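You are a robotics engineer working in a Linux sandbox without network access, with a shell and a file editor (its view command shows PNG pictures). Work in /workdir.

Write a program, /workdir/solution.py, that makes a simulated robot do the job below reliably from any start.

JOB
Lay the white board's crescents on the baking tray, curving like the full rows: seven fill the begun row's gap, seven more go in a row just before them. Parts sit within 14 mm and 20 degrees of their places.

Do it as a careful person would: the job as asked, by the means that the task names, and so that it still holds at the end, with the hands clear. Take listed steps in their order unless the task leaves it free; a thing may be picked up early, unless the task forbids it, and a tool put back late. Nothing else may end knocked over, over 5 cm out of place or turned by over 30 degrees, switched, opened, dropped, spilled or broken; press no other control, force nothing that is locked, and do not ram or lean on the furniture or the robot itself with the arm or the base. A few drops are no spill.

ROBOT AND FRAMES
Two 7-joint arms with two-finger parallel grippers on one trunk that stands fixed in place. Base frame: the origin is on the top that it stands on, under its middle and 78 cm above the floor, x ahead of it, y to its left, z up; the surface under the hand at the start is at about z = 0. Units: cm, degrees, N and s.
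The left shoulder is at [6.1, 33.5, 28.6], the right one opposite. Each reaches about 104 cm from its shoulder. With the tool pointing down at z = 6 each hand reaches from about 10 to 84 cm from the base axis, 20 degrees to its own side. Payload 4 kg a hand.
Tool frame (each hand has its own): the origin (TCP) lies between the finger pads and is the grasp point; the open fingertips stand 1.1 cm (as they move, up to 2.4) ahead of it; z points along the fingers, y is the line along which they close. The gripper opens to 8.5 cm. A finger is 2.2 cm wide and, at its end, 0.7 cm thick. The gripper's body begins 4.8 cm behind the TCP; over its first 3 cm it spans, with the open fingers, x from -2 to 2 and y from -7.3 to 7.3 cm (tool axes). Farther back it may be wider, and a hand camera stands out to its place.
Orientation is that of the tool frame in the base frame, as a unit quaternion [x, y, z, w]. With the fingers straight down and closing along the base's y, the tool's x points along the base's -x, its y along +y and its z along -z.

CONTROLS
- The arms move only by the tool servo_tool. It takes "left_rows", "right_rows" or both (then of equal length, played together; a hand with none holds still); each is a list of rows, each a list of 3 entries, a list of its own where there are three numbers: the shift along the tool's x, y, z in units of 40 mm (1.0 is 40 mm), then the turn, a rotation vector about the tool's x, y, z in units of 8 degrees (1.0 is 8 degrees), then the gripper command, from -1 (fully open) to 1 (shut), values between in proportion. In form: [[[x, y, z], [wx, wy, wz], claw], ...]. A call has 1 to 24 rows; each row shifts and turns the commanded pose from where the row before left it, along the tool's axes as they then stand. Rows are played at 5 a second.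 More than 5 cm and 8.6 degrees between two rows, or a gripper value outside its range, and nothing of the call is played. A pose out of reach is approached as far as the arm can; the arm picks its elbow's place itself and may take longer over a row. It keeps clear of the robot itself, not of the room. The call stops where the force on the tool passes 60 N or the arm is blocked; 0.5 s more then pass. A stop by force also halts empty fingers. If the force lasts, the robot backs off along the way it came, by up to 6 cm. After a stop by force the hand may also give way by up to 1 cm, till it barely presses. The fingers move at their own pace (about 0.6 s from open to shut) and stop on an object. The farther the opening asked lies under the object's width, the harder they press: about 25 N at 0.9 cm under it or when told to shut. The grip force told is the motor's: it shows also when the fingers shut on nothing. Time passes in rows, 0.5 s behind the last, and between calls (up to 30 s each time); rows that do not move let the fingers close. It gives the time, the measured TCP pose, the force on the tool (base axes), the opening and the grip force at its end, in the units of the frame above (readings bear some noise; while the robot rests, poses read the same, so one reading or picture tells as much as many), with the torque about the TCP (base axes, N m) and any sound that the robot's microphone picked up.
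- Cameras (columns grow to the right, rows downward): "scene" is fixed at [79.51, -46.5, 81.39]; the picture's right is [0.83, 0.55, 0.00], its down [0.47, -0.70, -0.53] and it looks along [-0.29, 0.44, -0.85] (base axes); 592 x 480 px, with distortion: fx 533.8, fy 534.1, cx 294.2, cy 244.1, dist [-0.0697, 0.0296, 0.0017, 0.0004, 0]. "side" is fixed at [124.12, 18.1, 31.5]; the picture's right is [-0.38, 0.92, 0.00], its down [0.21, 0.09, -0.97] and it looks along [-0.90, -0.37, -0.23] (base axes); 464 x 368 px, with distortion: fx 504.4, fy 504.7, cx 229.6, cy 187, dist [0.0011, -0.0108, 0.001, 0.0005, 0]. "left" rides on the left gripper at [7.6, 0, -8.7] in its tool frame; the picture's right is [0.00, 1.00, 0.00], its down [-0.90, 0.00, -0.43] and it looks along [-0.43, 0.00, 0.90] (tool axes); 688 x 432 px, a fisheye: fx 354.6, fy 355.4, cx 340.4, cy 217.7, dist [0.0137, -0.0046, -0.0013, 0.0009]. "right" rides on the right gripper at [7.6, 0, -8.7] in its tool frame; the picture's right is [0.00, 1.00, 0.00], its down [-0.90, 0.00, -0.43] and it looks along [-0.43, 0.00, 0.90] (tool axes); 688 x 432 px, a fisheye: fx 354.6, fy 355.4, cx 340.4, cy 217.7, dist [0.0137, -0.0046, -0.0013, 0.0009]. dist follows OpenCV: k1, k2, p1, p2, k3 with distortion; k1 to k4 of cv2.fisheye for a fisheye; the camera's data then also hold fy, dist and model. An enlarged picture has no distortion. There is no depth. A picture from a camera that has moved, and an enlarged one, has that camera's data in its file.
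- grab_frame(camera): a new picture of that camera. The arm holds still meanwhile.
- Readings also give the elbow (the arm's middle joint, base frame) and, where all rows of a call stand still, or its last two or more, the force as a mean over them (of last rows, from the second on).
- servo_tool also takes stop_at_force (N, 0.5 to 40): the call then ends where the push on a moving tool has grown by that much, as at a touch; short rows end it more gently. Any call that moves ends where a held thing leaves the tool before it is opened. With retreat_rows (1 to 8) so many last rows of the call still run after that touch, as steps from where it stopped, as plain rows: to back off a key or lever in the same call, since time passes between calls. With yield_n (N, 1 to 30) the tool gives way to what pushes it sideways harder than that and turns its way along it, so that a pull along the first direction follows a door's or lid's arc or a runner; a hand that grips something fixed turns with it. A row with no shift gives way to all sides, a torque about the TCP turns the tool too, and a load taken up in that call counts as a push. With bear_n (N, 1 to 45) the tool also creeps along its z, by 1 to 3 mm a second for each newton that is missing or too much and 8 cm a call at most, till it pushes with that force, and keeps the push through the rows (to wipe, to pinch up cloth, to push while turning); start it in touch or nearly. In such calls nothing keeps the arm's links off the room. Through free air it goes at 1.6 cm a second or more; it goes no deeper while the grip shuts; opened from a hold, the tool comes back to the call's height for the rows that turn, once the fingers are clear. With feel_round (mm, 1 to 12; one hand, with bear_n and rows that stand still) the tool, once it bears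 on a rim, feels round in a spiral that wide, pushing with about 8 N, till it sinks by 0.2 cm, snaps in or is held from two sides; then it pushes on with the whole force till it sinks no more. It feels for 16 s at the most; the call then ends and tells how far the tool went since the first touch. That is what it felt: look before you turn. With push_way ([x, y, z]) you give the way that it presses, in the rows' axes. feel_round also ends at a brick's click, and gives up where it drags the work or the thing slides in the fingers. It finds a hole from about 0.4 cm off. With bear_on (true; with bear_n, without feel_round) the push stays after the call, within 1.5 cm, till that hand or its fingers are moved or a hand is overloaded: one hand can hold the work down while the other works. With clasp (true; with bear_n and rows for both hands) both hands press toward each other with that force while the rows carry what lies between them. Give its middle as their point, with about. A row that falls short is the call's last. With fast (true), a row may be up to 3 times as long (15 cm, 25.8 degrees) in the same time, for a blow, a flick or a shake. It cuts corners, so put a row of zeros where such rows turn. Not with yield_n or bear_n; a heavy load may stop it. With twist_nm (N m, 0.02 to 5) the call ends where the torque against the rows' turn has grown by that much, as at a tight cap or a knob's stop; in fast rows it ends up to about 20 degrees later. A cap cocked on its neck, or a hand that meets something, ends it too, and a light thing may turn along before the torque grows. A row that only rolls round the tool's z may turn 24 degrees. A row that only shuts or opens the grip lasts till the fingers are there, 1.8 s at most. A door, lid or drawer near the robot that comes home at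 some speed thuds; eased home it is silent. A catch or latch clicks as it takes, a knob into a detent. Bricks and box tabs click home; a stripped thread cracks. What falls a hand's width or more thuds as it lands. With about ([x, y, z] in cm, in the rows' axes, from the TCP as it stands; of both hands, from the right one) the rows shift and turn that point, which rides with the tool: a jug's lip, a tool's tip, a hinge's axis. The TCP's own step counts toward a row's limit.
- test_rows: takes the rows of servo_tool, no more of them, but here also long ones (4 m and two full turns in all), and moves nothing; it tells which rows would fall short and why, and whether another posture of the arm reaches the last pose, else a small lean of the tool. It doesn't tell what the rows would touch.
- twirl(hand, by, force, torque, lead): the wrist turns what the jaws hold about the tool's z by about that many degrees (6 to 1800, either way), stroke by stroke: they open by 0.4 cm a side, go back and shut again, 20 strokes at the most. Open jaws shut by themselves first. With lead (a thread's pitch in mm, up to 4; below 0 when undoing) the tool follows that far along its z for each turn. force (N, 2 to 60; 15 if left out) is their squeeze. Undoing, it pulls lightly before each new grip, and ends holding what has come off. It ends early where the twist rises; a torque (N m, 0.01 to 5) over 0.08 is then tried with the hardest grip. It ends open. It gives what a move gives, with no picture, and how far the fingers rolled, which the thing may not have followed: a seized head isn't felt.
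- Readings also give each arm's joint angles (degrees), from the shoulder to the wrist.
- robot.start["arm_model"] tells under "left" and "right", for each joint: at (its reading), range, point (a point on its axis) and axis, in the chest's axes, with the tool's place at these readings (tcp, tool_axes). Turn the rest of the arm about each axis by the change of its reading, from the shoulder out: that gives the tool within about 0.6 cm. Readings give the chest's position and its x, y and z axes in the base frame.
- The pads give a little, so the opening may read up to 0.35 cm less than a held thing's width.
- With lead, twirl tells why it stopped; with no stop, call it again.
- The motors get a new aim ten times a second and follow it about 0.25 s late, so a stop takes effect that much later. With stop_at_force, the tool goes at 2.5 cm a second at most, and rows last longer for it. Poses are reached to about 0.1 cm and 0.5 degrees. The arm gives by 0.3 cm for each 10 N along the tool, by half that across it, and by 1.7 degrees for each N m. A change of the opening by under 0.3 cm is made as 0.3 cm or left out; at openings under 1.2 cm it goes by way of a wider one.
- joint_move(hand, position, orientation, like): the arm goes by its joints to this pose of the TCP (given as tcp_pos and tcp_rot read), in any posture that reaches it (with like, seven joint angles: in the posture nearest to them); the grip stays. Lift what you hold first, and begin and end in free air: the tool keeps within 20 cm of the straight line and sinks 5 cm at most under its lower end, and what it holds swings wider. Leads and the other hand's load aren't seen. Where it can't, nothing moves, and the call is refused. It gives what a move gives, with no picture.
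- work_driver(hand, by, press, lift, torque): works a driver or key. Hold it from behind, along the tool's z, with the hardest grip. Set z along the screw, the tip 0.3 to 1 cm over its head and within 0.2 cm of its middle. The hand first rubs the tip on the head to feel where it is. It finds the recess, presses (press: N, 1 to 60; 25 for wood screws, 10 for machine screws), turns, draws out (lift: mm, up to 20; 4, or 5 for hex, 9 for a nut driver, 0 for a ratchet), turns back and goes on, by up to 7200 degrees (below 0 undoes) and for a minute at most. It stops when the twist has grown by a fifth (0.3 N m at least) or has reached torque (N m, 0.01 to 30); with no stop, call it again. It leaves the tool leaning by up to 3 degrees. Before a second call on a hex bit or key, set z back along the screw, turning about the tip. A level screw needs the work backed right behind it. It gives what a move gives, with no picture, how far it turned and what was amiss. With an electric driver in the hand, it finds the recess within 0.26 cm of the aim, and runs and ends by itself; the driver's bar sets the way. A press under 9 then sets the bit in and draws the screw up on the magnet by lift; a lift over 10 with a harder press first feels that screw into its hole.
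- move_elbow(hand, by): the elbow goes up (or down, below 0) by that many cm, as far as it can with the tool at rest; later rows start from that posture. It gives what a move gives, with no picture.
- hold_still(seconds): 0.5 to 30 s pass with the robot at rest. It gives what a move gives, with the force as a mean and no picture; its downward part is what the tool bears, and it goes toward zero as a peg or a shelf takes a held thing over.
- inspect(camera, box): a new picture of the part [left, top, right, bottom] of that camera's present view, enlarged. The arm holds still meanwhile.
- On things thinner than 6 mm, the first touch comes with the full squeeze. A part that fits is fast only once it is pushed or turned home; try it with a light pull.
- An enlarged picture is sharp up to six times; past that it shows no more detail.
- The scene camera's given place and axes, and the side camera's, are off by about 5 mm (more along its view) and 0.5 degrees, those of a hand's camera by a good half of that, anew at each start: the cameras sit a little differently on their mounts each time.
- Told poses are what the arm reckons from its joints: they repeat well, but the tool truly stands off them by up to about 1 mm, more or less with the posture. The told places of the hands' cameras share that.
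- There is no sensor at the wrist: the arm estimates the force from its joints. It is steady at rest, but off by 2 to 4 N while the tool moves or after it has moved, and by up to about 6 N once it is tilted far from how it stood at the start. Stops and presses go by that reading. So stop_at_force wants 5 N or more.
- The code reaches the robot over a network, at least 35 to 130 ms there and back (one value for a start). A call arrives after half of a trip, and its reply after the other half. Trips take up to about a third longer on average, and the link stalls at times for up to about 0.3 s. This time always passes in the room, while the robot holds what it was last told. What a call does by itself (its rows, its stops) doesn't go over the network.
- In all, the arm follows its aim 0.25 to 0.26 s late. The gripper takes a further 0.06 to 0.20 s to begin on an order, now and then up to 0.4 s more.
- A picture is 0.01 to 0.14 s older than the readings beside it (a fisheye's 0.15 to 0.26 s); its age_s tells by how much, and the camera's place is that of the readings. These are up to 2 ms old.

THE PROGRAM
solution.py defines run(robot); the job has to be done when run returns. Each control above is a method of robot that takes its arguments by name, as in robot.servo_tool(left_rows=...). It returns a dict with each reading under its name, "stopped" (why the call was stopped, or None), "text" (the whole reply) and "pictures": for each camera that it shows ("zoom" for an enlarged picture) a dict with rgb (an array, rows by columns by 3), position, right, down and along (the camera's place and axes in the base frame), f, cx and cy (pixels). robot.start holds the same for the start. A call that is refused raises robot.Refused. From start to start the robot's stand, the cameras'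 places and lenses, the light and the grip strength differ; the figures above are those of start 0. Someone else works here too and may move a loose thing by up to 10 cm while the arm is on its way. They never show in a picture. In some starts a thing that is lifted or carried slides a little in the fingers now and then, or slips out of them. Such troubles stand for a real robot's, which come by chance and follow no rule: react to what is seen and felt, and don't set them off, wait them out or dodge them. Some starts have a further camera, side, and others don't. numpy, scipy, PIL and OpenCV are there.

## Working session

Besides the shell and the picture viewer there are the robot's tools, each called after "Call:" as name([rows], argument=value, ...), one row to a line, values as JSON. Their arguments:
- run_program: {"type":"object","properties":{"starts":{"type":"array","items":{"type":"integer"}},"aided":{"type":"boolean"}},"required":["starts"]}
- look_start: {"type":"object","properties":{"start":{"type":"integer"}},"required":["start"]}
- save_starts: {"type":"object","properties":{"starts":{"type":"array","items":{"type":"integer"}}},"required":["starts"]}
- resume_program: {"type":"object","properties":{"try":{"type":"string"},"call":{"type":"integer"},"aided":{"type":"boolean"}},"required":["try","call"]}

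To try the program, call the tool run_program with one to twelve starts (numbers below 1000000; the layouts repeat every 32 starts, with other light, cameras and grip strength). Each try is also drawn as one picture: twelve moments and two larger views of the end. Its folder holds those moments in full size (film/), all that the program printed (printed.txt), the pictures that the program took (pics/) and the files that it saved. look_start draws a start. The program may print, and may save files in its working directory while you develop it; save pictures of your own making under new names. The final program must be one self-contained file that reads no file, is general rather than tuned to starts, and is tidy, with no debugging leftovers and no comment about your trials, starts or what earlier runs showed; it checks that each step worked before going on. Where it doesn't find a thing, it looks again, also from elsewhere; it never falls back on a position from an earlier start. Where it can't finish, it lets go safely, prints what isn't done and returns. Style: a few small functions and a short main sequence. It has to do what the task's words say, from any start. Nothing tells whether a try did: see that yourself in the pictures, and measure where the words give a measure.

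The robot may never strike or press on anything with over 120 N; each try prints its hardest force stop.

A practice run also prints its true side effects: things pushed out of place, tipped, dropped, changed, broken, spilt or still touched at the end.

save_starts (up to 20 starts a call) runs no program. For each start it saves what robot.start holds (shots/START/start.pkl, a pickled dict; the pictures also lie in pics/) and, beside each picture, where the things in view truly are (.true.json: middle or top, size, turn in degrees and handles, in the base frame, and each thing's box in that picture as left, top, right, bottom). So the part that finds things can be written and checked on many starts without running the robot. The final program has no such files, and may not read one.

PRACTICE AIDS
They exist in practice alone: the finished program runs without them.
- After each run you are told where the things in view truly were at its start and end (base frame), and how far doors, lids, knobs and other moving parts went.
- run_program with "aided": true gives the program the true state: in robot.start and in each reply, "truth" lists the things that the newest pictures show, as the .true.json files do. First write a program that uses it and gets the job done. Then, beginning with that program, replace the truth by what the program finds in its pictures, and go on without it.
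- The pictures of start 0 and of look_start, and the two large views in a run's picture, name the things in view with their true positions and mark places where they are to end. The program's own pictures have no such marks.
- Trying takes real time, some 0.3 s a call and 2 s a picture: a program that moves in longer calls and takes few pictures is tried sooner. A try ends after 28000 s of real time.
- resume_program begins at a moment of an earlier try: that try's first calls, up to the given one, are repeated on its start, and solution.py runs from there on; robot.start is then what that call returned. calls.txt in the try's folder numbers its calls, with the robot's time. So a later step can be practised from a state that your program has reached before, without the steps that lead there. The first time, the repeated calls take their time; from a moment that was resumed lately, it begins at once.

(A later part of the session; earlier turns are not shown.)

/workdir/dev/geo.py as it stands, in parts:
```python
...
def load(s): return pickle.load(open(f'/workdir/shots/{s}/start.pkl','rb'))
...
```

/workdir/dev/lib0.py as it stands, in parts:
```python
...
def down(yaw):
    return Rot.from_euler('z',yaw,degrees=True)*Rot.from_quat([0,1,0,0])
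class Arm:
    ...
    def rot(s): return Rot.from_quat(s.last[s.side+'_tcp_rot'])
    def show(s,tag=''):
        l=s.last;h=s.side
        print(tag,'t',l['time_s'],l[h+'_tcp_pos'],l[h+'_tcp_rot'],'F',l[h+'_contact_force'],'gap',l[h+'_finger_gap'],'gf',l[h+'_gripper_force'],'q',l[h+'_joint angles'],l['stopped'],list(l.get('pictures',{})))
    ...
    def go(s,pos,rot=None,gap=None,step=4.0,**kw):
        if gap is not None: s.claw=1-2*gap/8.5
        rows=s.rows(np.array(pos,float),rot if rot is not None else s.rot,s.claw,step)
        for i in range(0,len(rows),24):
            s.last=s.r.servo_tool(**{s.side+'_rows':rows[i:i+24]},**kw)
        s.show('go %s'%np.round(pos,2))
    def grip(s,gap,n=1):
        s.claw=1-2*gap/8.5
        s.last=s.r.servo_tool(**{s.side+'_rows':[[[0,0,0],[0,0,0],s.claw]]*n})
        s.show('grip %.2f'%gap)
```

```bash
cd /workdir; cut -c1-420 runs/005_start0/printed.txt | head -70; ls runs/005_start0 runs/005_start0/pics; cat runs/005_start0/calls.txt | cut -c1-150 | head -10
```

```text
[{'name': 'shaped crescent', 'centre': [63.9, -26.8, 1.4], 'size': [3.3, 2.3, 1.2], 'yaw': 38.0, 'tilt': 0, 'foot_top_z': [0.8, 2.0]}, {'name': 'shaped crescent', 'centre': [63.5, -19.8, 1.4], 'size': [3.3, 2.3, 1.2], 'yaw': 138.0, 'tilt': 0, 'foot_top_z': [0.8, 2.0]}, {'name': 'shaped crescent', 'centre': [63.5, -13.4, 1.4], 'size': [3.3, 2.3, 1.2], 'yaw': 150.0, 'tilt': 0, 'foot_top_z': [0.8, 2.0]}, {'name': 'shape
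go [ 55 -15  22] t 1.5 [54.95, -14.98, 21.96] [0.001, 1.0, -0.001, -0.001] F [0.8, -0.7, -0.8] gap 8.51 gf 0.0 q [-12.0, 50.1, -69.1, 76.3, 46.1, 83.6, 125.9] None []
time_s: 1.5
left_tcp_pos: [44.55, 11.46, 25.91]
left_tcp_rot: [0.0, 1.0, 0.0, 0.0]
left_contact_force: [0.4, 0.0, -0.1]
left_moment: [0.0, 0.05, 0.01]
left_finger_gap: 8.51
left_gripper_force: 0.1
left_joint angles: [7.6, 23.7, -31.3, 89.4, 12.9, 70.5, 138.9]
left_elbow: [22.62, 31.4, 67.2]
right_tcp_pos: [54.95, -14.98, 21.96]
right_tcp_rot: [0.001, 1.0, -0.001, -0.001]
right_contact_force: [0.8, -0.7, -0.8]
right_moment: [0.04, 0.14, 0.0]
right_finger_gap: 8.51
right_gripper_force: 0.0
right_joint angles: [-12.0, 50.1, -69.1, 76.3, 46.1, 83.6, 125.9]
right_elbow: [37.0, -40.49, 55.99]
right joints allow a turn about the tool's z of: [360.0, -60.0]
chest position: [-0.0, -0.01, 28.59]
chest axes: [[1.0, 0.0001, 0.0], [-0.0001, 1.0, 0.0], [0.0, 0.0, 1.0]]
taken
[{'name': 'shaped crescent', 'centre': [63.9, -26.8, 1.4], 'size': [3.3, 2.3, 1.2], 'yaw': 38.0, 'tilt': 0, 'foot_top_z': [0.8, 2.0]}, {'name': 'shaped crescent', 'centre': [63.5, -19.8, 1.4], 'size': [3.3, 2.3, 1.2], 'yaw': 138.0, 'tilt': 0, 'foot_top_z': [0.8, 2.0]}, {'name': 'shaped crescent', 'centre': [63.5, -13.4, 1.4], 'size': [3.3, 2.3, 1.2], 'yaw': 150.0, 'tilt': 0, 'foot_top_z': [0.8, 2.0]}, {'name': 'shape
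go [ 55 -15  12] t 2.8 [55.09, -15.01, 12.01] [0.001, 1.0, 0.0, 0.0] F [-0.1, -0.7, -1.4] gap 8.51 gf 0.1 q [-11.8, 57.0, -64.9, 84.6, 52.8, 72.4, 120.7] None []
[{'name': 'shaped crescent', 'centre': [63.9, -26.8, 1.4], 'size': [3.3, 2.3, 1.2], 'yaw': 38.0, 'tilt': 0, 'foot_top_z': [0.8, 2.0]}, {'name': 'shaped crescent', 'centre': [63.5, -19.8, 1.4], 'size': [3.3, 2.3, 1.2], 'yaw': 138.0, 'tilt': 0, 'foot_top_z': [0.8, 2.0]}, {'name': 'shaped crescent', 'centre': [63.5, -13.4, 1.4], 'size': [3.3, 2.3, 1.2], 'yaw': 150.0, 'tilt': 0, 'foot_top_z': [0.8, 2.0]}, {'name': 'shape
3.23 times; it has an f, cx and cy of its own
{'position': array([ 47.34, -15.02,  20.68]), 'right': array([ 9.0e-04,  1.0e+00, -1.2e-03]), 'down': array([ 9.025e-01, -3.000e-04,  4.308e-01]), 'along': array([ 0.4308, -0.0015, -0.9025]), 'f': 1144.9, 'cx': 345.1, 'cy': 475.6, 'age_s': 0.232, 'rgb': (688, 688, 3)}
grip 4.00 t 4.1 [55.04, -14.99, 12.06] [-0.003, 1.0, 0.0, 0.0] F [0.6, -1.0, -1.9] gap 4.03 gf 0.1 q [-11.9, 56.9, -65.0, 84.7, 52.8, 72.4, 121.1] None []
grip 3.00 t 5.0 [55.04, -14.99, 12.06] [-0.003, 1.0, 0.0, 0.0] F [0.5, -0.9, -1.8] gap 3.04 gf 0.0 q [-11.9, 56.9, -65.0, 84.7, 52.8, 72.4, 121.1] None []
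grip 2.50 t 6.0 [55.04, -14.99, 12.05] [-0.003, 1.0, 0.0, 0.0] F [0.6, -1.0, -1.9] gap 2.45 gf 0.2 q [-11.9, 56.9, -65.0, 84.7, 52.8, 72.4, 121.1] None []
grip 2.30 t 6.8 [55.04, -14.99, 12.05] [-0.003, 1.0, 0.0, 0.0] F [0.5, -1.0, -1.9] gap 2.45 gf 0.1 q [-11.9, 56.9, -65.0, 84.7, 52.8, 72.4, 121.1] None []
grip 2.00 t 7.7 [55.04, -14.99, 12.05] [-0.003, 1.0, 0.0, 0.0] F [0.5, -1.0, -1.9] gap 1.96 gf 0.1 q [-11.9, 56.9, -65.0, 84.7, 52.8, 72.4, 121.1] None []
grip 1.70 t 9.0 [55.04, -14.99, 12.05] [-0.003, 1.0, 0.0, 0.0] F [0.6, -0.9, -1.8] gap 1.64 gf 0.0 q [-11.9, 56.9, -65.0, 84.7, 52.8, 72.4, 121.1] None []
grip 1.50 t 9.7 [55.04, -14.99, 12.05] [-0.003, 1.0, 0.0, 0.0] F [0.5, -1.0, -1.9] gap 1.64 gf 0.1 q [-11.9, 56.9, -65.0, 84.7, 52.8, 72.4, 121.1] None []
grip 1.40 t 11.0 [55.04, -14.99, 12.05] [-0.003, 1.0, 0.0, 0.0] F [0.6, -0.9, -1.8] gap 1.37 gf 0.0 q [-11.9, 56.9, -65.0, 84.7, 52.8, 72.4, 121.1] None []
grip 1.30 t 11.8 [55.04, -14.99, 12.05] [-0.003, 1.0, 0.0, 0.0] F [0.6, -0.9, -1.8] gap 1.37 gf 0.2 q [-11.9, 56.9, -65.0, 84.7, 52.8, 72.4, 121.1] None []
grip 1.20 t 12.5 [55.04, -14.99, 12.05] [-0.003, 1.0, 0.0, 0.0] F [0.6, -1.0, -1.9] gap 1.37 gf 0.1 q [-11.9, 56.9, -65.0, 84.7, 52.8, 72.4, 121.1] None []
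grip 1.00 t 13.3 [55.04, -14.99, 12.05] [-0.003, 1.0, 0.0, 0.0] F [0.6, -0.9, -1.8] gap 1.04 gf 0.1 q [-11.9, 56.9, -65.0, 84.7, 52.8, 72.4, 121.1] None []
grip 0.50 t 14.3 [55.04, -14.99, 12.05] [-0.003, 1.0, 0.0, 0.0] F [0.6, -0.9, -1.8] gap 0.49 gf 0.0 q [-11.9, 56.9, -65.0, 84.7, 52.8, 72.4, 121.1] None []
go [ 63.5 -13.4   8. ] t 16.8 [62.72, -13.56, 8.3] [-0.459, 0.888, 0.0, 0.002] F [0.2, 1.0, -0.1] gap 3.47 gf 0.1 q [-8.7, 82.3, -94.2, 67.6, 84.5, 96.7, 175.2] None []
right hand would fall short: row 1, 2, 3, 4, 5 (row 1: joint 7 at its end (1 is at the shoulder); short by 2.4 cm and 2.0 degrees; no clear posture reaches the last pose from here; it does with the tool turned by [4.0, -14.0, 0.0] degrees about the base axes)
go [ 63.5 -13.4  15. ] t 19.0 [63.61, -13.45, 15.11] [-0.001, 1.0, 0.0, 0.0] F [0.6, -0.1, -1.2] gap 3.47 gf 0.0 q [-6.6, 75.1, -93.2, 60.3, 78.5, 100.0, 125.0] None []
go [ 50 -15  15] t 22.0 [52.0, -14.68, 14.92] [-0.607, 0.794, 0.0, -0.001] F [1.1, 0.7, -1.9] gap 3.47 gf 0.2 q [-10.1, 87.7, -117.4, 88.7, 88.0, 117.5, 175.2] None []
go [ 50 -15  15] t 24.6 [50.0, -14.99, 14.99] [-0.003, 1.0, 0.0, 0.001] F [-0.2, 0.9, -0.7] gap 3.47 gf 0.1 q [-16.9, 70.4, -95.0, 92.8, 70.3, 93.7, 102.9] None []
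go [ 50 -15  15] t 27.7 [49.97, -15.0, 15.09] [0.707, 0.707, -0.001, 0.0] F [0.4, 0.2, -1.1] gap 3.47 gf 0.1 q [-17.0, 61.1, -83.0, 92.5, 61.1, 82.8, 18.2] None []
runs/005_start0:
calls.txt
film
film.png
pics
printed.txt
solution.py

runs/005_start0/pics:
000_left.json
000_left.png
000_right.json
000_right.png
000_scene.json
000_scene.png
000_side.json
000_side.png
002_right.json
002_right.png
004_right.json
004_right.png
005_zoom.json
005_zoom.png
022_right.json
022_right.png
023_zoom.json
023_zoom.png
028_right.json
028_right.png
032_right.json
032_right.png
1 1.5 s servo_tool
2 1.6 s grab_frame
3 2.8 s servo_tool
4 2.8 s grab_frame
5 2.9 s inspect
6 4.1 s servo_tool
7 5.0 s servo_tool
8 6.0 s servo_tool
9 6.8 s servo_tool
10 7.7 s servo_tool
```

View /workdir/runs/005_start0/film.png

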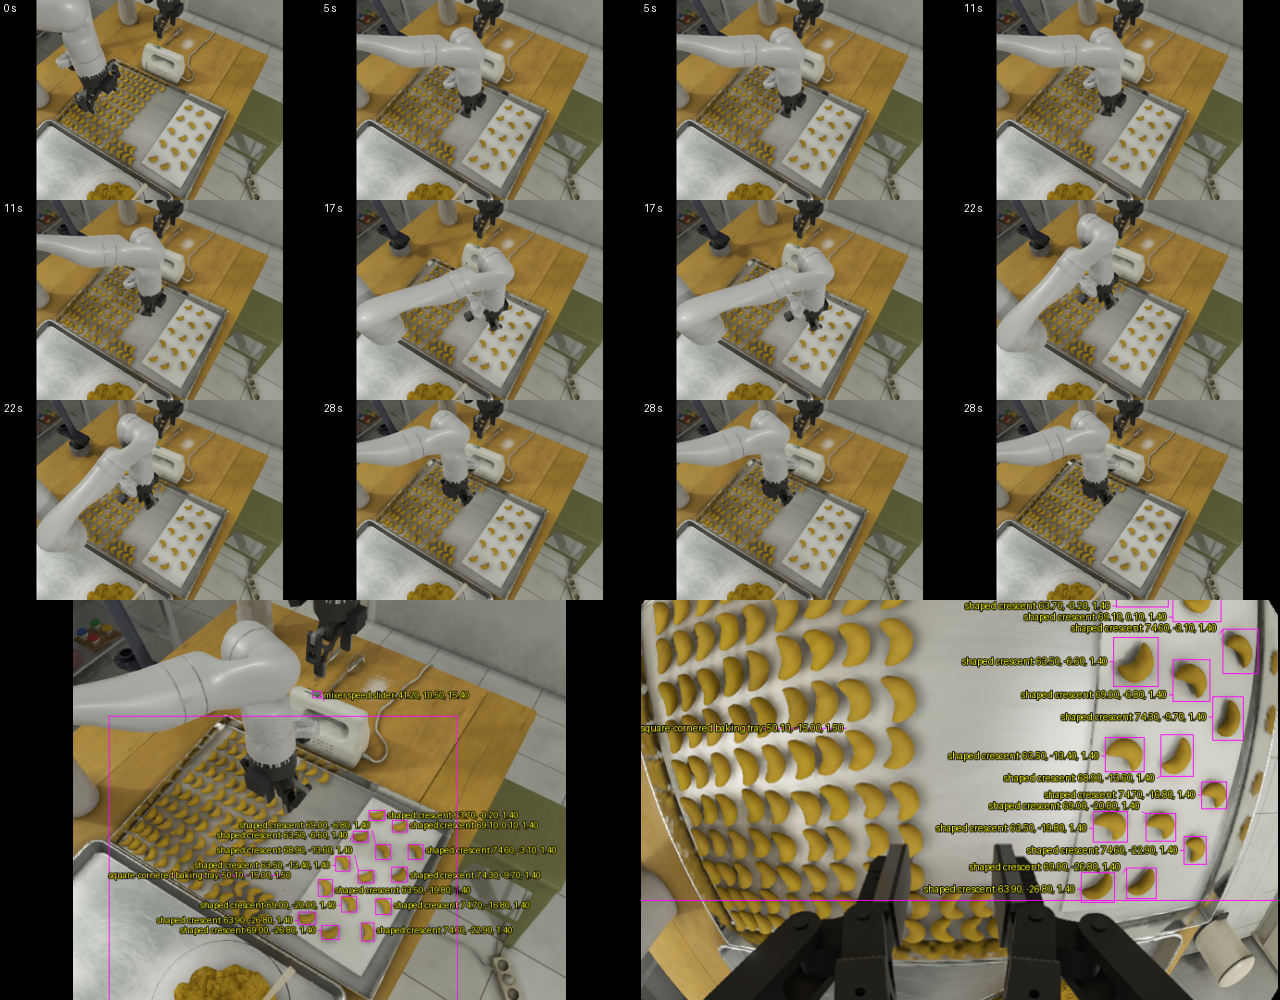

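View /workdir/runs/005_start0/pics/023_zoom.png

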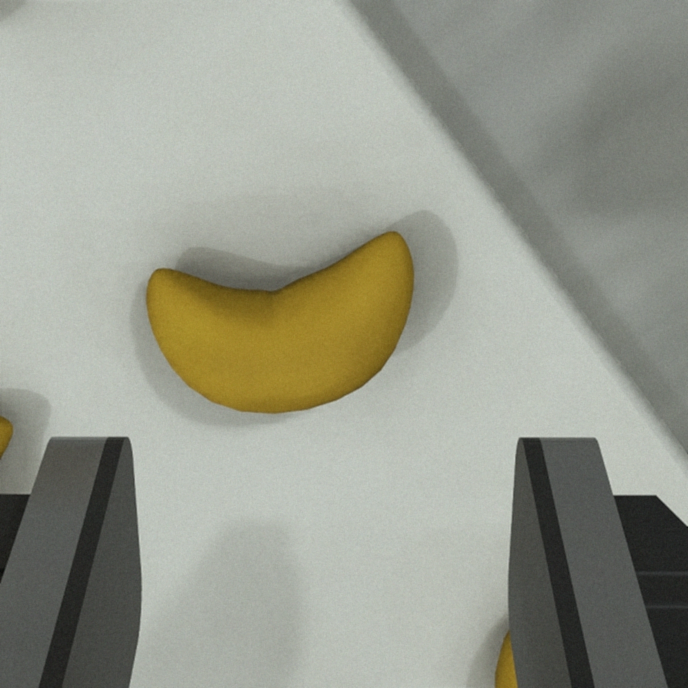

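View /workdir/runs/005_start0/pics/022_right.png

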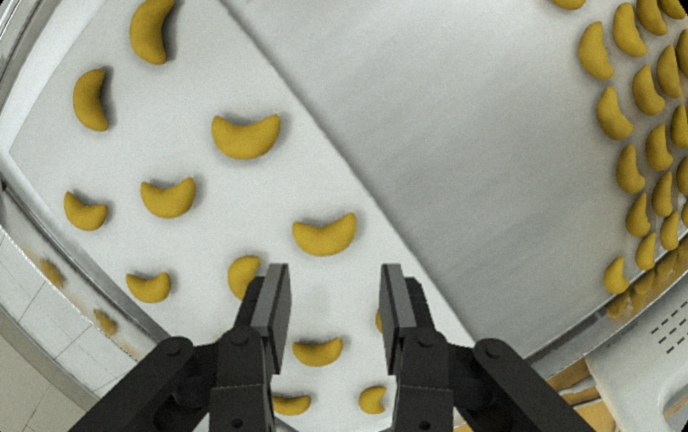

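View /workdir/runs/005_start0/pics/002_right.png

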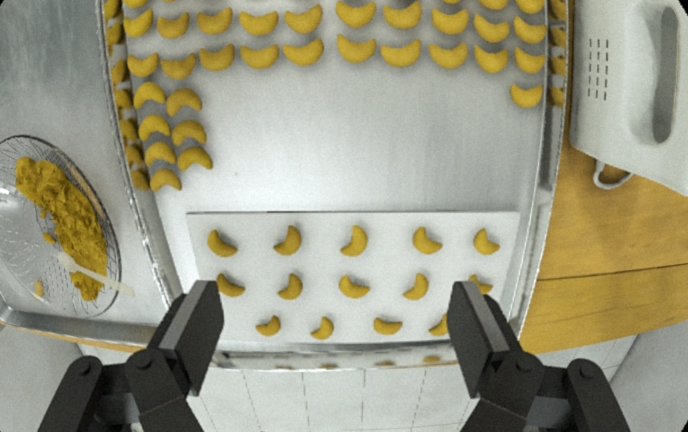

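```bash
cd /workdir; cat dev/lib0.py > solution.py; cat >> solution.py <<'E'
def tr(robot,near):
    r=robot.grab_frame(camera='right')
    t=[x for x in r['truth'] if x['name']=='shaped crescent']
    t.sort(key=lambda x:np.linalg.norm(np.array(x['centre'])-near))
    print('   truth',t[0])
def run(robot):
    a=Arm(robot,'right')
    a.go([61.5,-16.6,10],down(-30),3.2)
    a.go([61.5,-16.6,4.5],down(-30),3.2)
    a.go([61.5,-16.6,2],down(-30),3.2,step=0.2,stop_at_force=6)
    a.go([61.5,-16.6,5],down(-30),3.2)
    a.go([55,-16.6,5],down(-30),2.0)
    a.go([55,-16.6,3.5],down(-30),2.0)
    a.go([55,-16.6,1.5],down(-30),2.0,step=0.2,stop_at_force=6)
    a.go([55,-16.6,6],down(-30),3.2)
    for c,yaw,gaps,dst in [([63.5,-13.4],150,[2.6,2.3,2.0,1.7],[55,-8]),([63.5,-19.8],138,[2.5,2.2,1.9,1.6,1.3],[55,-13]),([63.5,-6.6],42,[0],[55,-18])]:
        R=down(yaw-180)
        a.go(c+[7],R,3.2)
        a.go(c+[7],R,3.2)
        a.go(c+[3.3],R,3.2,step=1)
        tr(robot,a.pos)
        for g in gaps:
            a.grip(g,3)
        tr(robot,a.pos)
        robot.inspect(camera='right',box=[260,190,420,350])
        a.go(c+[7],R,step=1)
        tr(robot,a.pos)
        a.go(dst+[7],down(-86))
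        tr(robot,a.pos)
        a.go(dst+[2.9],down(-86),step=1)
        a.grip(2.5,3)
        a.go(dst+[8],down(-86),step=1)
        tr(robot,a.pos)
        robot.inspect(camera='right',box=[260,150,420,310])
E
```

```text
(no output)
```

Call:
run_program(starts=[0], aided=true)

```text
start 0: the program ran to its end; ended at 61 s after 63 calls; force stops 0; side effects: shaped broken; picture: runs/006_start0/film.png
truly, at the start (base frame, cm): shaped crescent middle [63.9, -26.8, 1.4], turned 38.0 degrees; shaped crescent middle [63.5, -19.8, 1.4], turned 138.0 degrees; shaped crescent middle [63.5, -13.4, 1.4], turned 150.0 degrees; shaped crescent middle [63.5, -6.6, 1.4], turned 42.0 degrees; shaped crescent middle [63.7, -0.2, 1.4], turned 42.0 degrees; shaped crescent middle [69.0, -26.8, 1.4], turned 46.0 degrees; shaped crescent middle [69.0, -20.0, 1.4], turned 143.0 degrees; shaped crescent middle [68.9, -13.6, 1.4], turned 52.0 degrees; shaped crescent middle [69.0, -6.8, 1.4], turned 150.0 degrees; shaped crescent middle [69.1, 0.1, 1.4], turned 52.0 degrees; shaped crescent middle [74.6, -22.9, 1.4], turned 122.0 degrees; shaped crescent middle [74.7, -16.8, 1.4], turned 146.0 degrees; shaped crescent middle [74.3, -9.7, 1.4], turned 69.0 degrees; shaped crescent middle [74.6, -3.1, 1.4], turned 144.0 degrees; mixer speed slider middle [41.2, 10.5, 15.4], slid to 0.0 (shut 0.0, open 2.4); hand mixer middle [44.1, 10.8, 7.5], turned 94.0 degrees
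truly, at the end (base frame, cm): shaped crescent middle [63.9, -26.8, 1.4], turned 38.0 degrees; shaped crescent middle [54.9, -12.9, 0.9], turned 91.0 degrees; shaped crescent middle [54.9, -8.0, 0.9], turned 89.0 degrees; shaped crescent middle [54.9, -18.0, 0.9], turned 90.0 degrees; shaped crescent middle [63.7, -0.2, 1.4], turned 42.0 degrees; shaped crescent middle [69.0, -26.8, 1.4], turned 46.0 degrees; shaped crescent middle [69.0, -20.0, 1.4], turned 143.0 degrees; shaped crescent middle [68.9, -13.6, 1.4], turned 52.0 degrees; shaped crescent middle [69.0, -6.8, 1.4], turned 150.0 degrees; shaped crescent middle [69.1, 0.1, 1.4], turned 52.0 degrees; shaped crescent middle [74.6, -22.9, 1.4], turned 122.0 degrees; shaped crescent middle [74.7, -16.8, 1.4], turned 146.0 degrees; shaped crescent middle [74.3, -9.7, 1.4], turned 69.0 degrees; shaped crescent middle [74.6, -3.1, 1.4], turned 144.0 degrees; square-cornered baking tray middle [50.1, -15.0, 1.5], turned 94.0 degrees; mixer speed slider middle [41.2, 10.5, 15.4], slid to 0.0 (shut 0.0, open 2.4)
truly, parts that move: mixer speed slider slides from 0 (shut) to 24 (open) mm: 0 at the start, 0 to 0 on the way, 0 at the end
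4, 39.1] None []
go [ 55 -13   8] t 47.0 [55.05, -12.98, 8.01] [0.682, 0.731, 0.0, -0.003] F [0.4, -0.1, -1.0] gap 2.52 gf 0.1 q [-2.0, 52.1, -44.1, 85.4, 39.5, 58.9, 42.1] None []
   truth {'name': 'shaped crescent', 'centre': [54.9, -12.9, 0.9], 'size': [3.3, 2.3, 1.2], 'yaw': 91.0, 'tilt': 0, 'foot_top_z': [0.3, 1.5]}
go [63.5 -6.6  7. ] t 49.0 [63.43, -6.64, 7.0] [0.933, 0.361, -0.001, 0.0] F [0.5, -0.8, -0.8] gap 3.2 gf 0.0 q [12.0, 60.3, -31.1, 59.1, 29.1, 67.5, 1.6] None []
go [63.5 -6.6  7. ] t 49.8 [63.6, -6.58, 7.08] [0.934, 0.357, 0.0, 0.0] F [-0.4, -0.9, -0.5] gap 3.2 gf 0.1 q [12.1, 60.4, -31.0, 58.6, 29.0, 67.7, 1.3] None []
go [63.5 -6.6  3.3] t 51.1 [63.52, -6.64, 3.27] [0.934, 0.358, 0.0, 0.001] F [-0.3, -0.2, -0.8] gap 3.2 gf 0.0 q [12.3, 63.0, -29.8, 60.4, 29.8, 63.5, 0.7] None []
   truth {'name': 'shaped crescent', 'centre': [63.5, -6.6, 1.4], 'size': [3.3, 2.3, 1.2], 'yaw': 42.0, 'tilt': 0, 'foot_top_z': [0.8, 2.0]}
grip 0.00 t 52.6 [63.55, -6.59, 3.27] [0.934, 0.358, 0.0, 0.001] F [-0.1, -0.2, -1.3] gap 1.04 gf 24.8 q [12.3, 63.0, -29.8, 60.3, 29.8, 63.5, 0.7] None []
   truth {'name': 'shaped crescent', 'centre': [63.5, -6.5, 1.4], 'size': [3.3, 2.3, 1.2], 'yaw': 38.0, 'tilt': 1, 'foot_top_z': [0.8, 2.0]}
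go [63.5 -6.6  7. ] t 54.0 [63.48, -6.65, 6.97] [0.934, 0.358, 0.0, 0.0] F [-0.1, -0.3, -1.0] gap 0.92 gf 24.9 q [12.2, 60.2, -30.4, 59.1, 28.5, 67.3, 1.5] None []
   truth {'name': 'shaped crescent', 'centre': [63.5, -6.5, 5.1], 'size': [3.3, 2.3, 1.2], 'yaw': 38.0, 'tilt': 1, 'foot_top_z': [4.5, 5.7]}
go [ 55 -18   7] t 56.2 [54.99, -17.99, 6.97] [0.681, 0.732, 0.001, -0.001] F [0.5, -0.1, -0.6] gap 0.88 gf 24.6 q [-7.9, 51.3, -44.0, 89.9, 40.8, 55.8, 45.2] None []
   truth {'name': 'shaped crescent', 'centre': [54.9, -17.9, 5.1], 'size': [3.3, 2.3, 1.2], 'yaw': 90.0, 'tilt': 1, 'foot_top_z': [4.5, 5.7]}
go [ 55.  -18.    2.9] t 57.8 [54.94, -17.98, 2.87] [0.681, 0.732, 0.001, -0.001] F [-0.1, 0.5, -1.1] gap 0.88 gf 24.5 q [-6.5, 54.7, -41.0, 91.3, 43.4, 51.0, 43.1] None []
grip 2.50 t 59.2 [54.97, -18.03, 2.86] [0.682, 0.731, 0.0, 0.002] F [0.4, 1.8, -1.7] gap 2.56 gf 0.1 q [-6.3, 54.6, -40.8, 91.4, 43.6, 50.9, 42.8] None []
go [ 55 -18   8] t 61.0 [54.97, -17.97, 8.03] [0.682, 0.731, 0.002, -0.002] F [-0.2, -0.3, -0.6] gap 2.56 gf 0.1 q [-8.6, 50.7, -45.2, 89.5, 40.4, 57.1, 45.3] None []
   truth {'name': 'shaped crescent', 'centre': [54.9, -18.0, 0.9], 'size': [3.3, 2.3, 1.2], 'yaw': 90.0, 'tilt': 0, 'foot_top_z': [0.3, 1.5]}
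```

```bash
cd /workdir; d=$(ls -d runs/*/ | tail -1); echo $d; cut -c1-200 $d/printed.txt | sed 's/ q \[.*\] / /'; ls $d/pics/*.png
```

```text
runs/006_start0/
go [ 61.5 -16.6  10. ] t 2.2 [61.48, -16.59, 9.94] [0.259, 0.966, -0.001, 0.001] F [0.6, 0.5, -0.7] gap 3.2 gf 0.0 None []
go [ 61.5 -16.6   4.5] t 3.1 [61.51, -16.6, 4.45] [0.259, 0.966, 0.001, -0.002] F [1.4, -0.8, -2.4] gap 3.2 gf 0.1 None []
go [ 61.5 -16.6   2. ] t 5.8 [61.48, -16.63, 3.11] [0.259, 0.966, 0.001, -0.002] F [0.5, 0.3, -1.3] gap 3.2 gf 0.3 stopped in row 11 (right hand): the for
go [ 61.5 -16.6   5. ] t 6.7 [61.53, -16.57, 5.01] [0.259, 0.966, 0.0, 0.003] F [-0.6, -0.4, -0.5] gap 3.2 gf 0.0 None []
go [ 55.  -16.6   5. ] t 7.8 [54.92, -16.66, 4.98] [0.259, 0.966, 0.0, -0.001] F [0.3, 0.9, -2.2] gap 2.0 gf 0.1 None []
go [ 55.  -16.6   3.5] t 8.6 [54.96, -16.53, 3.45] [0.26, 0.966, 0.0, -0.002] F [-0.2, 1.3, -1.1] gap 2.0 gf 0.0 None []
go [ 55.  -16.6   1.5] t 10.5 [55.08, -16.56, 2.68] [0.259, 0.966, -0.001, 0.0] F [-0.1, -0.5, -0.1] gap 2.0 gf 0.0 stopped in row 7 (right hand): the for
go [ 55.  -16.6   6. ] t 11.8 [54.98, -16.63, 6.01] [0.258, 0.966, 0.002, 0.002] F [-0.1, -0.6, -2.1] gap 3.2 gf 0.0 None []
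go [ 63.5 -13.4   7. ] t 12.9 [63.52, -13.37, 6.95] [0.258, 0.966, 0.0, -0.002] F [0.0, 0.0, -0.3] gap 3.2 gf 0.0 None []
go [ 63.5 -13.4   7. ] t 13.7 [63.52, -13.41, 7.03] [0.258, 0.966, 0.0, 0.0] F [-0.3, -0.1, -1.0] gap 3.2 gf 0.0 None []
go [ 63.5 -13.4   3.3] t 15.1 [63.39, -13.36, 3.24] [0.258, 0.966, 0.0, 0.0] F [0.7, 0.2, -1.0] gap 3.2 gf 0.2 None []
   truth {'name': 'shaped crescent', 'centre': [63.5, -13.4, 1.4], 'size': [3.3, 2.3, 1.2], 'yaw': 150.0, 'tilt': 0, 'foot_top_z': [0.8, 2.0]}
grip 2.60 t 16.5 [63.39, -13.41, 3.35] [0.258, 0.966, 0.0, 0.0] F [0.3, 0.3, -1.2] gap 2.59 gf 0.0 None []
grip 2.30 t 17.6 [63.38, -13.41, 3.35] [0.258, 0.966, 0.0, 0.0] F [0.4, 0.2, -1.3] gap 2.29 gf 0.1 None []
grip 2.00 t 18.8 [63.43, -13.46, 3.31] [0.258, 0.966, 0.0, 0.0] F [0.6, 0.4, -1.2] gap 2.0 gf 0.0 None []
grip 1.70 t 20.0 [63.43, -13.46, 3.32] [0.258, 0.966, 0.0, 0.0] F [0.6, 0.3, -0.9] gap 1.84 gf 2.2 None []
   truth {'name': 'shaped crescent', 'centre': [63.4, -13.6, 1.4], 'size': [3.3, 2.3, 1.2], 'yaw': 145.0, 'tilt': 0, 'foot_top_z': [0.8, 2.0]}
go [ 63.5 -13.4   7. ] t 21.4 [63.5, -13.4, 7.0] [0.258, 0.966, 0.0, 0.0] F [0.0, -1.0, -0.8] gap 1.84 gf 2.2 None []
   truth {'name': 'shaped crescent', 'centre': [63.5, -13.5, 5.1], 'size': [3.3, 2.3, 1.2], 'yaw': 145.0, 'tilt': 0, 'foot_top_z': [4.5, 5.7]}
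go [55 -8  7] t 23.7 [55.07, -7.92, 6.98] [0.685, 0.729, 0.0, 0.004] F [0.3, 0.6, -1.2] gap 1.84 gf 2.0 None []
   truth {'name': 'shaped crescent', 'centre': [55.0, -7.9, 5.0], 'size': [3.3, 2.3, 1.2], 'yaw': 89.0, 'tilt': 0, 'foot_top_z': [4.4, 5.7]}
go [55.  -8.   2.9] t 25.3 [54.95, -7.98, 2.85] [0.68, 0.733, 0.0, -0.001] F [-0.1, 0.0, -1.2] gap 1.84 gf 2.3 None []
grip 2.50 t 26.7 [54.98, -7.96, 2.84] [0.68, 0.733, 0.0, -0.001] F [0.2, -0.2, -1.5] gap 2.52 gf 0.0 None []
go [55 -8  8] t 28.4 [55.01, -8.08, 8.04] [0.683, 0.73, 0.001, -0.001] F [0.6, -1.3, -0.6] gap 2.48 gf 0.0 None []
   truth {'name': 'shaped crescent', 'centre': [54.9, -8.0, 0.9], 'size': [3.3, 2.3, 1.2], 'yaw': 89.0, 'tilt': 0, 'foot_top_z': [0.3, 1.5]}
go [ 63.5 -19.8   7. ] t 30.3 [63.48, -19.78, 6.96] [0.358, 0.934, 0.001, -0.001] F [-1.0, 0.2, -1.0] gap 3.2 gf 0.1 None []
go [ 63.5 -19.8   7. ] t 31.1 [63.46, -19.77, 6.95] [0.36, 0.933, 0.0, 0.0] F [-0.6, 1.0, -0.6] gap 3.2 gf 0.1 None []
go [ 63.5 -19.8   3.3] t 32.4 [63.53, -19.8, 3.28] [0.355, 0.935, 0.0, -0.001] F [-0.2, -0.8, 0.1] gap 3.2 gf 0.1 None []
   truth {'name': 'shaped crescent', 'centre': [63.5, -19.8, 1.4], 'size': [3.3, 2.3, 1.2], 'yaw': 138.0, 'tilt': 0, 'foot_top_z': [0.8, 2.0]}
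grip 2.50 t 33.8 [63.51, -19.81, 3.4] [0.356, 0.935, 0.0, -0.001] F [0.1, -0.6, -0.9] gap 2.48 gf 0.0 None []
grip 2.20 t 35.0 [63.51, -19.81, 3.4] [0.356, 0.935, 0.0, -0.001] F [0.1, -0.7, -1.0] gap 2.2 gf 0.0 None []
grip 1.90 t 36.2 [63.51, -19.82, 3.4] [0.356, 0.935, 0.0, -0.001] F [0.1, -0.7, -0.8] gap 1.93 gf 0.5 None []
grip 1.60 t 37.5 [63.51, -19.82, 3.41] [0.356, 0.935, 0.0, -0.001] F [0.0, -0.6, -0.7] gap 1.8 gf 3.6 None []
grip 1.30 t 38.9 [63.51, -19.82, 3.41] [0.356, 0.935, 0.0, -0.001] F [0.0, -0.6, -0.6] gap 1.67 gf 8.5 None []
   truth {'name': 'shaped crescent', 'centre': [63.4, -19.8, 1.4], 'size': [3.3, 2.3, 1.2], 'yaw': 135.0, 'tilt': 0, 'foot_top_z': [0.8, 2.0]}
go [ 63.5 -19.8   7. ] t 40.4 [63.47, -19.74, 7.0] [0.359, 0.933, -0.002, 0.004] F [0.5, -0.3, -0.4] gap 1.67 gf 8.3 None []
   truth {'name': 'shaped crescent', 'centre': [63.4, -19.8, 5.0], 'size': [3.3, 2.3, 1.2], 'yaw': 134.0, 'tilt': 0, 'foot_top_z': [4.4, 5.6]}
go [ 55 -13   7] t 42.2 [54.97, -13.02, 7.02] [0.682, 0.731, 0.0, -0.001] F [1.0, -0.6, -1.6] gap 1.67 gf 8.9 None []
   truth {'name': 'shaped crescent', 'centre': [54.9, -12.9, 5.0], 'size': [3.3, 2.3, 1.2], 'yaw': 91.0, 'tilt': 0, 'foot_top_z': [4.4, 5.6]}
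go [ 55.  -13.    2.9] t 43.8 [55.02, -13.0, 2.9] [0.682, 0.731, 0.001, -0.003] F [1.0, 0.7, -0.6] gap 1.67 gf 8.1 None []
grip 2.50 t 45.2 [55.02, -12.99, 2.91] [0.682, 0.731, -0.001, 0.001] F [1.3, 0.3, 0.4] gap 2.52 gf 0.1 None []
go [ 55 -13   8] t 47.0 [55.05, -12.98, 8.01] [0.682, 0.731, 0.0, -0.003] F [0.4, -0.1, -1.0] gap 2.52 gf 0.1 None []
   truth {'name': 'shaped crescent', 'centre': [54.9, -12.9, 0.9], 'size': [3.3, 2.3, 1.2], 'yaw': 91.0, 'tilt': 0, 'foot_top_z': [0.3, 1.5]}
go [63.5 -6.6  7. ] t 49.0 [63.43, -6.64, 7.0] [0.933, 0.361, -0.001, 0.0] F [0.5, -0.8, -0.8] gap 3.2 gf 0.0 None []
go [63.5 -6.6  7. ] t 49.8 [63.6, -6.58, 7.08] [0.934, 0.357, 0.0, 0.0] F [-0.4, -0.9, -0.5] gap 3.2 gf 0.1 None []
go [63.5 -6.6  3.3] t 51.1 [63.52, -6.64, 3.27] [0.934, 0.358, 0.0, 0.001] F [-0.3, -0.2, -0.8] gap 3.2 gf 0.0 None []
   truth {'name': 'shaped crescent', 'centre': [63.5, -6.6, 1.4], 'size': [3.3, 2.3, 1.2], 'yaw': 42.0, 'tilt': 0, 'foot_top_z': [0.8, 2.0]}
grip 0.00 t 52.6 [63.55, -6.59, 3.27] [0.934, 0.358, 0.0, 0.001] F [-0.1, -0.2, -1.3] gap 1.04 gf 24.8 None []
   truth {'name': 'shaped crescent', 'centre': [63.5, -6.5, 1.4], 'size': [3.3, 2.3, 1.2], 'yaw': 38.0, 'tilt': 1, 'foot_top_z': [0.8, 2.0]}
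go [63.5 -6.6  7. ] t 54.0 [63.48, -6.65, 6.97] [0.934, 0.358, 0.0, 0.0] F [-0.1, -0.3, -1.0] gap 0.92 gf 24.9 None []
   truth {'name': 'shaped crescent', 'centre': [63.5, -6.5, 5.1], 'size': [3.3, 2.3, 1.2], 'yaw': 38.0, 'tilt': 1, 'foot_top_z': [4.5, 5.7]}
go [ 55 -18   7] t 56.2 [54.99, -17.99, 6.97] [0.681, 0.732, 0.001, -0.001] F [0.5, -0.1, -0.6] gap 0.88 gf 24.6 None []
   truth {'name': 'shaped crescent', 'centre': [54.9, -17.9, 5.1], 'size': [3.3, 2.3, 1.2], 'yaw': 90.0, 'tilt': 1, 'foot_top_z': [4.5, 5.7]}
go [ 55.  -18.    2.9] t 57.8 [54.94, -17.98, 2.87] [0.681, 0.732, 0.001, -0.001] F [-0.1, 0.5, -1.1] gap 0.88 gf 24.5 None []
grip 2.50 t 59.2 [54.97, -18.03, 2.86] [0.682, 0.731, 0.0, 0.002] F [0.4, 1.8, -1.7] gap 2.56 gf 0.1 None []
go [ 55 -18   8] t 61.0 [54.97, -17.97, 8.03] [0.682, 0.731, 0.002, -0.002] F [-0.2, -0.3, -0.6] gap 2.56 gf 0.1 None []
   truth {'name': 'shaped crescent', 'centre': [54.9, -18.0, 0.9], 'size': [3.3, 2.3, 1.2], 'yaw': 90.0, 'tilt': 0, 'foot_top_z': [0.3, 1.5]}
runs/006_start0//pics/000_left.png
runs/006_start0//pics/000_right.png
runs/006_start0//pics/000_scene.png
runs/006_start0//pics/000_side.png
runs/006_start0//pics/014_right.png
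runs/006_start0//pics/020_right.png
runs/006_start0//pics/021_zoom.png
runs/006_start0//pics/023_right.png
runs/006_start0//pics/026_right.png
runs/006_start0//pics/030_right.png
runs/006_start0//pics/031_zoom.png
runs/006_start0//pics/036_right.png
runs/006_start0//pics/043_right.png
runs/006_start0//pics/044_zoom.png
runs/006_start0//pics/046_right.png
runs/006_start0//pics/049_right.png
runs/006_start0//pics/053_right.png
runs/006_start0//pics/054_zoom.png
runs/006_start0//pics/059_right.png
runs/006_start0//pics/061_right.png
runs/006_start0//pics/062_zoom.png
runs/006_start0//pics/065_right.png
runs/006_start0//pics/067_right.png
runs/006_start0//pics/072_right.png
runs/006_start0//pics/073_zoom.png
```

```bash
cd /workdir; python3 - <<'E'
import cv2,numpy as np
d='runs/006_start0/pics/'
a=np.hstack([cv2.imread(d+'%s_right.png'%n) for n in ['014','023']])
b=np.hstack([cv2.imread(d+'%s_right.png'%n) for n in ['026','030']])
c=np.hstack([cv2.resize(cv2.imread(d+'%s_zoom.png'%n),(344,344),interpolation=cv2.INTER_AREA) for n in ['021','031','054','073']])
cv2.imwrite('dev/t.png',np.vstack([a,b,c]))
E
```

```text
(no output)
```

View /workdir/dev/t.png

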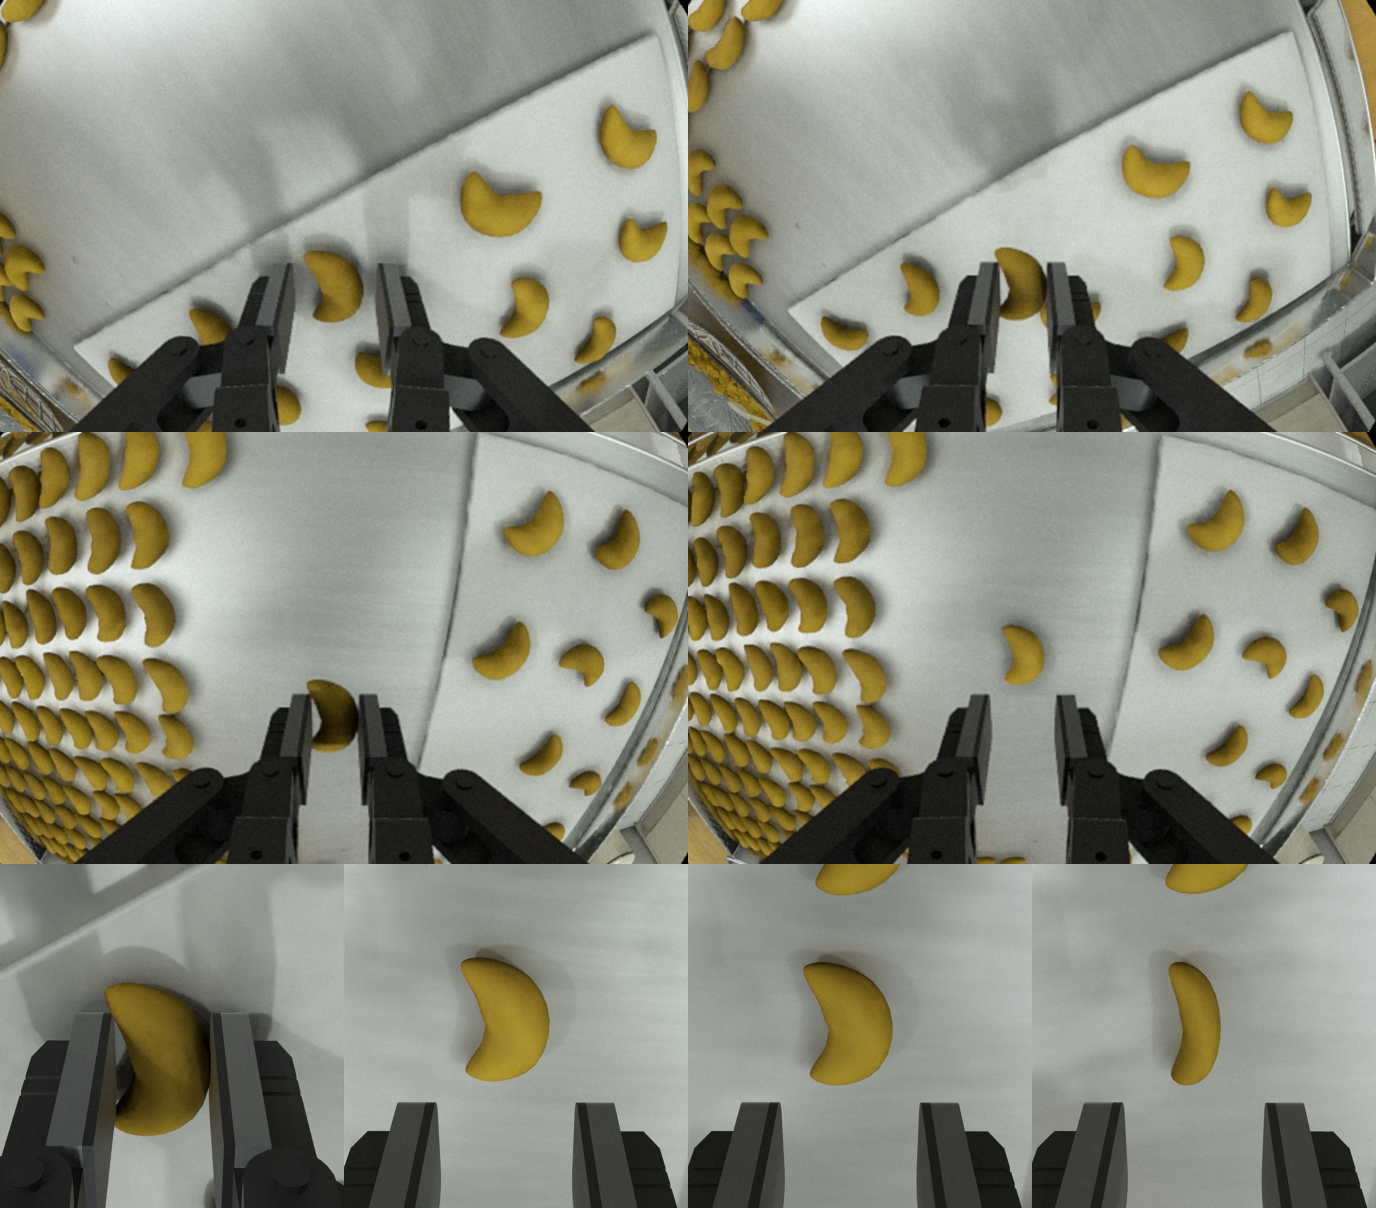

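```bash
cd /workdir; python3 - <<'E'
import json,numpy as np
for s in range(32):
    t=json.load(open(f'shots/{s}/pics/000_scene.true.json'))['things']
    c=np.array([x['centre'][:2]+[x['yaw']] for x in t if x['name']=='shaped crescent'])
    dr=np.hypot(c[:,0]-6.1,c[:,1]+33.5);dl=np.hypot(c[:,0]-6.1,c[:,1]-33.5)
    b=np.minimum(dr,dl)
    print(s,'right max %.1f left max %.1f'%(dr.max(),dl.max()),'best',np.round(np.sort(b)[::-1][:5],1),'yaws',c[:3,2])
E
cat dev/lib0.py > solution.py; cat >> solution.py <<'E'
def proj(p,P):
    d=np.asarray(P,float)-np.asarray(p['position'])
    x=d@np.asarray(p['right']);y=d@np.asarray(p['down']);z=d@np.asarray(p['along'])
    r=np.hypot(x,y)+1e-9;t=np.arctan2(r,z);s=t*(1+.0137*t*t)/r
    return p['cx']+p['f']*x*s,p['cy']+p['fy']*y*s,np.linalg.norm(d)
def run(robot):
    a=Arm(robot,'right');b=Arm(robot,'left')
    b.go([35,35,35],down(0))
    a.go([55,-15,14],down(-30),8.5)
    for i in range(8):
        for sg in (1,-1):
            a.last=robot.servo_tool(right_rows=[[[.25*sg,.25*sg,.25*sg],[0,0,0.5*sg],-1]]*3);a.show('rel')
    for i in range(3):
        a.last=robot.servo_tool(right_rows=[[[0,0,0],[0,0,0],-1]]);a.show('still')
    C=[[63.5,-19.8,1.4],[69.0,-20.0,1.4],[63.5,-13.4,1.4],[68.9,-13.6,1.4]]
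    for yaw,z,back in [(-30,6,0),(-70,6,0),(-110,6,0),(-150,6,0),(-190,6,0),(-230,6,0),(-270,6,0),(-270,10,6),(-180,10,6),(-90,10,6),(-90,5,-7),(-150,5,-7),(-210,5,-7),(-270,5,-7)]:
        R=down(yaw)
        p=np.array([64,-17,z])-R.apply([back,0,0])
        for k in range(3):
            cur=np.degrees(np.arctan2(*a.rot.apply([-1,0,0])[[1,0]]))
            d=(yaw-cur+180)%360-180
            a.go(p,down(cur+np.clip(d,-100,100)))
            if abs(d)<100: break
        r=robot.grab_frame(camera='right');pic=r['pictures']['right']
        for c in C:
            u,v,dist=proj(pic,c);h=354*2.6/dist
            if h<u<688-h and h<v<300:
                robot.inspect(camera='right',box=[int(u-h),int(v-h),int(u+h),int(v+h)])
E
```

```text
0 right max 74.9 left max 88.7 best [74.9 72.2 71.3 70.6 69.3] yaws [ 38. 138. 150.]
1 right max 76.1 left max 97.9 best [76.1 74.3 73.6 73.  71.9] yaws [ 38. 139. 150.]
2 right max 73.7 left max 80.7 best [70.6 70.3 67.8 67.1 65.7] yaws [ 37. 137. 149.]
3 right max 80.7 left max 80.0 best [74.1 73.8 72.2 71.1 70.1] yaws [ 35. 135. 147.]
4 right max 76.3 left max 91.2 best [76.3 73.6 72.7 72.  70.5] yaws [ 36. 136. 148.]
5 right max 68.1 left max 87.1 best [68.1 65.4 64.6 63.9 62.5] yaws [ 36. 136. 148.]
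6 right max 75.3 left max 87.0 best [75.3 72.2 70.6 70.1 68.7] yaws [ 35. 135. 147.]
7 right max 70.5 left max 87.5 best [70.5 67.6 67.3 65.7 64.2] yaws [ 34. 134. 146.]
8 right max 68.2 left max 95.9 best [68.2 66.1 65.1 64.3 64.3] yaws [ 31. 132. 143.]
9 right max 74.3 left max 89.3 best [74.3 72.  70.7 70.6 69.5] yaws [ 40. 140. 152.]
10 right max 67.7 left max 84.3 best [67.7 65.2 64.3 63.6 62.4] yaws [ 40. 140. 151.]
11 right max 70.8 left max 88.8 best [70.8 68.7 67.9 67.2 66.8] yaws [ 43. 143. 155.]
12 right max 76.3 left max 96.7 best [76.3 74.3 73.5 72.7 72.3] yaws [ 37. 138. 149.]
13 right max 72.0 left max 97.5 best [72.  69.8 68.8 68.2 67.9] yaws [ 31. 132. 143.]
14 right max 72.2 left max 90.8 best [72.2 69.5 68.7 67.8 66.4] yaws [ 33. 134. 145.]
15 right max 76.9 left max 85.6 best [76.7 73.5 70.9 70.5 70.3] yaws [ 33. 133. 145.]
16 right max 77.3 left max 79.9 best [72.5 71.6 69.9 69.5 67.4] yaws [ 41. 141. 153.]
17 right max 78.2 left max 75.4 best [71.5 68.9 68.7 66.4 65.6] yaws [ 40. 140. 151.]
18 right max 66.6 left max 83.9 best [66.6 64.4 63.3 62.7 62.5] yaws [ 45. 145. 156.]
19 right max 70.4 left max 82.9 best [70.4 67.7 66.  64.7 64.4] yaws [ 42. 142. 153.]
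20 right max 75.5 left max 100.1 best [75.5 73.5 72.7 71.9 71.3] yaws [ 34. 134. 146.]
21 right max 78.5 left max 77.5 best [76.  74.2 71.2 70.7 69.4] yaws [  79.  179. -169.]
22 right max 77.4 left max 80.0 best [72.4 72.1 70.6 69.  67.9] yaws [ 44. 145. 156.]
23 right max 67.5 left max 97.8 best [67.5 65.6 64.9 64.3 63.5] yaws [ 31. 131. 143.]
24 right max 74.8 left max 97.3 best [74.8 72.6 71.5 70.9 70.5] yaws [ 33. 134. 145.]
25 right max 74.8 left max 95.6 best [74.8 72.7 71.7 70.9 70.8] yaws [ 37. 137. 149.]
26 right max 70.4 left max 94.5 best [70.4 68.2 67.  66.6 66.1] yaws [ 33. 133. 145.]
27 right max 81.3 left max 80.3 best [75.  73.9 73.4 70.9 70.4] yaws [ 32. 133. 144.]
28 right max 76.2 left max 83.2 best [73.7 72.8 70.3 69.5 68.1] yaws [ 36. 136. 147.]
29 right max 69.9 left max 96.4 best [69.9 67.8 66.8 66.  66. ] yaws [ 32. 132. 144.]
30 right max 82.8 left max 80.8 best [75.7 75.4 74.3 72.4 71.9] yaws [ 32. 132. 144.]
31 right max 76.6 left max 81.3 best [73.2 71.8 70.5 68.3 68.3] yaws [ 37. 137. 149.]
```

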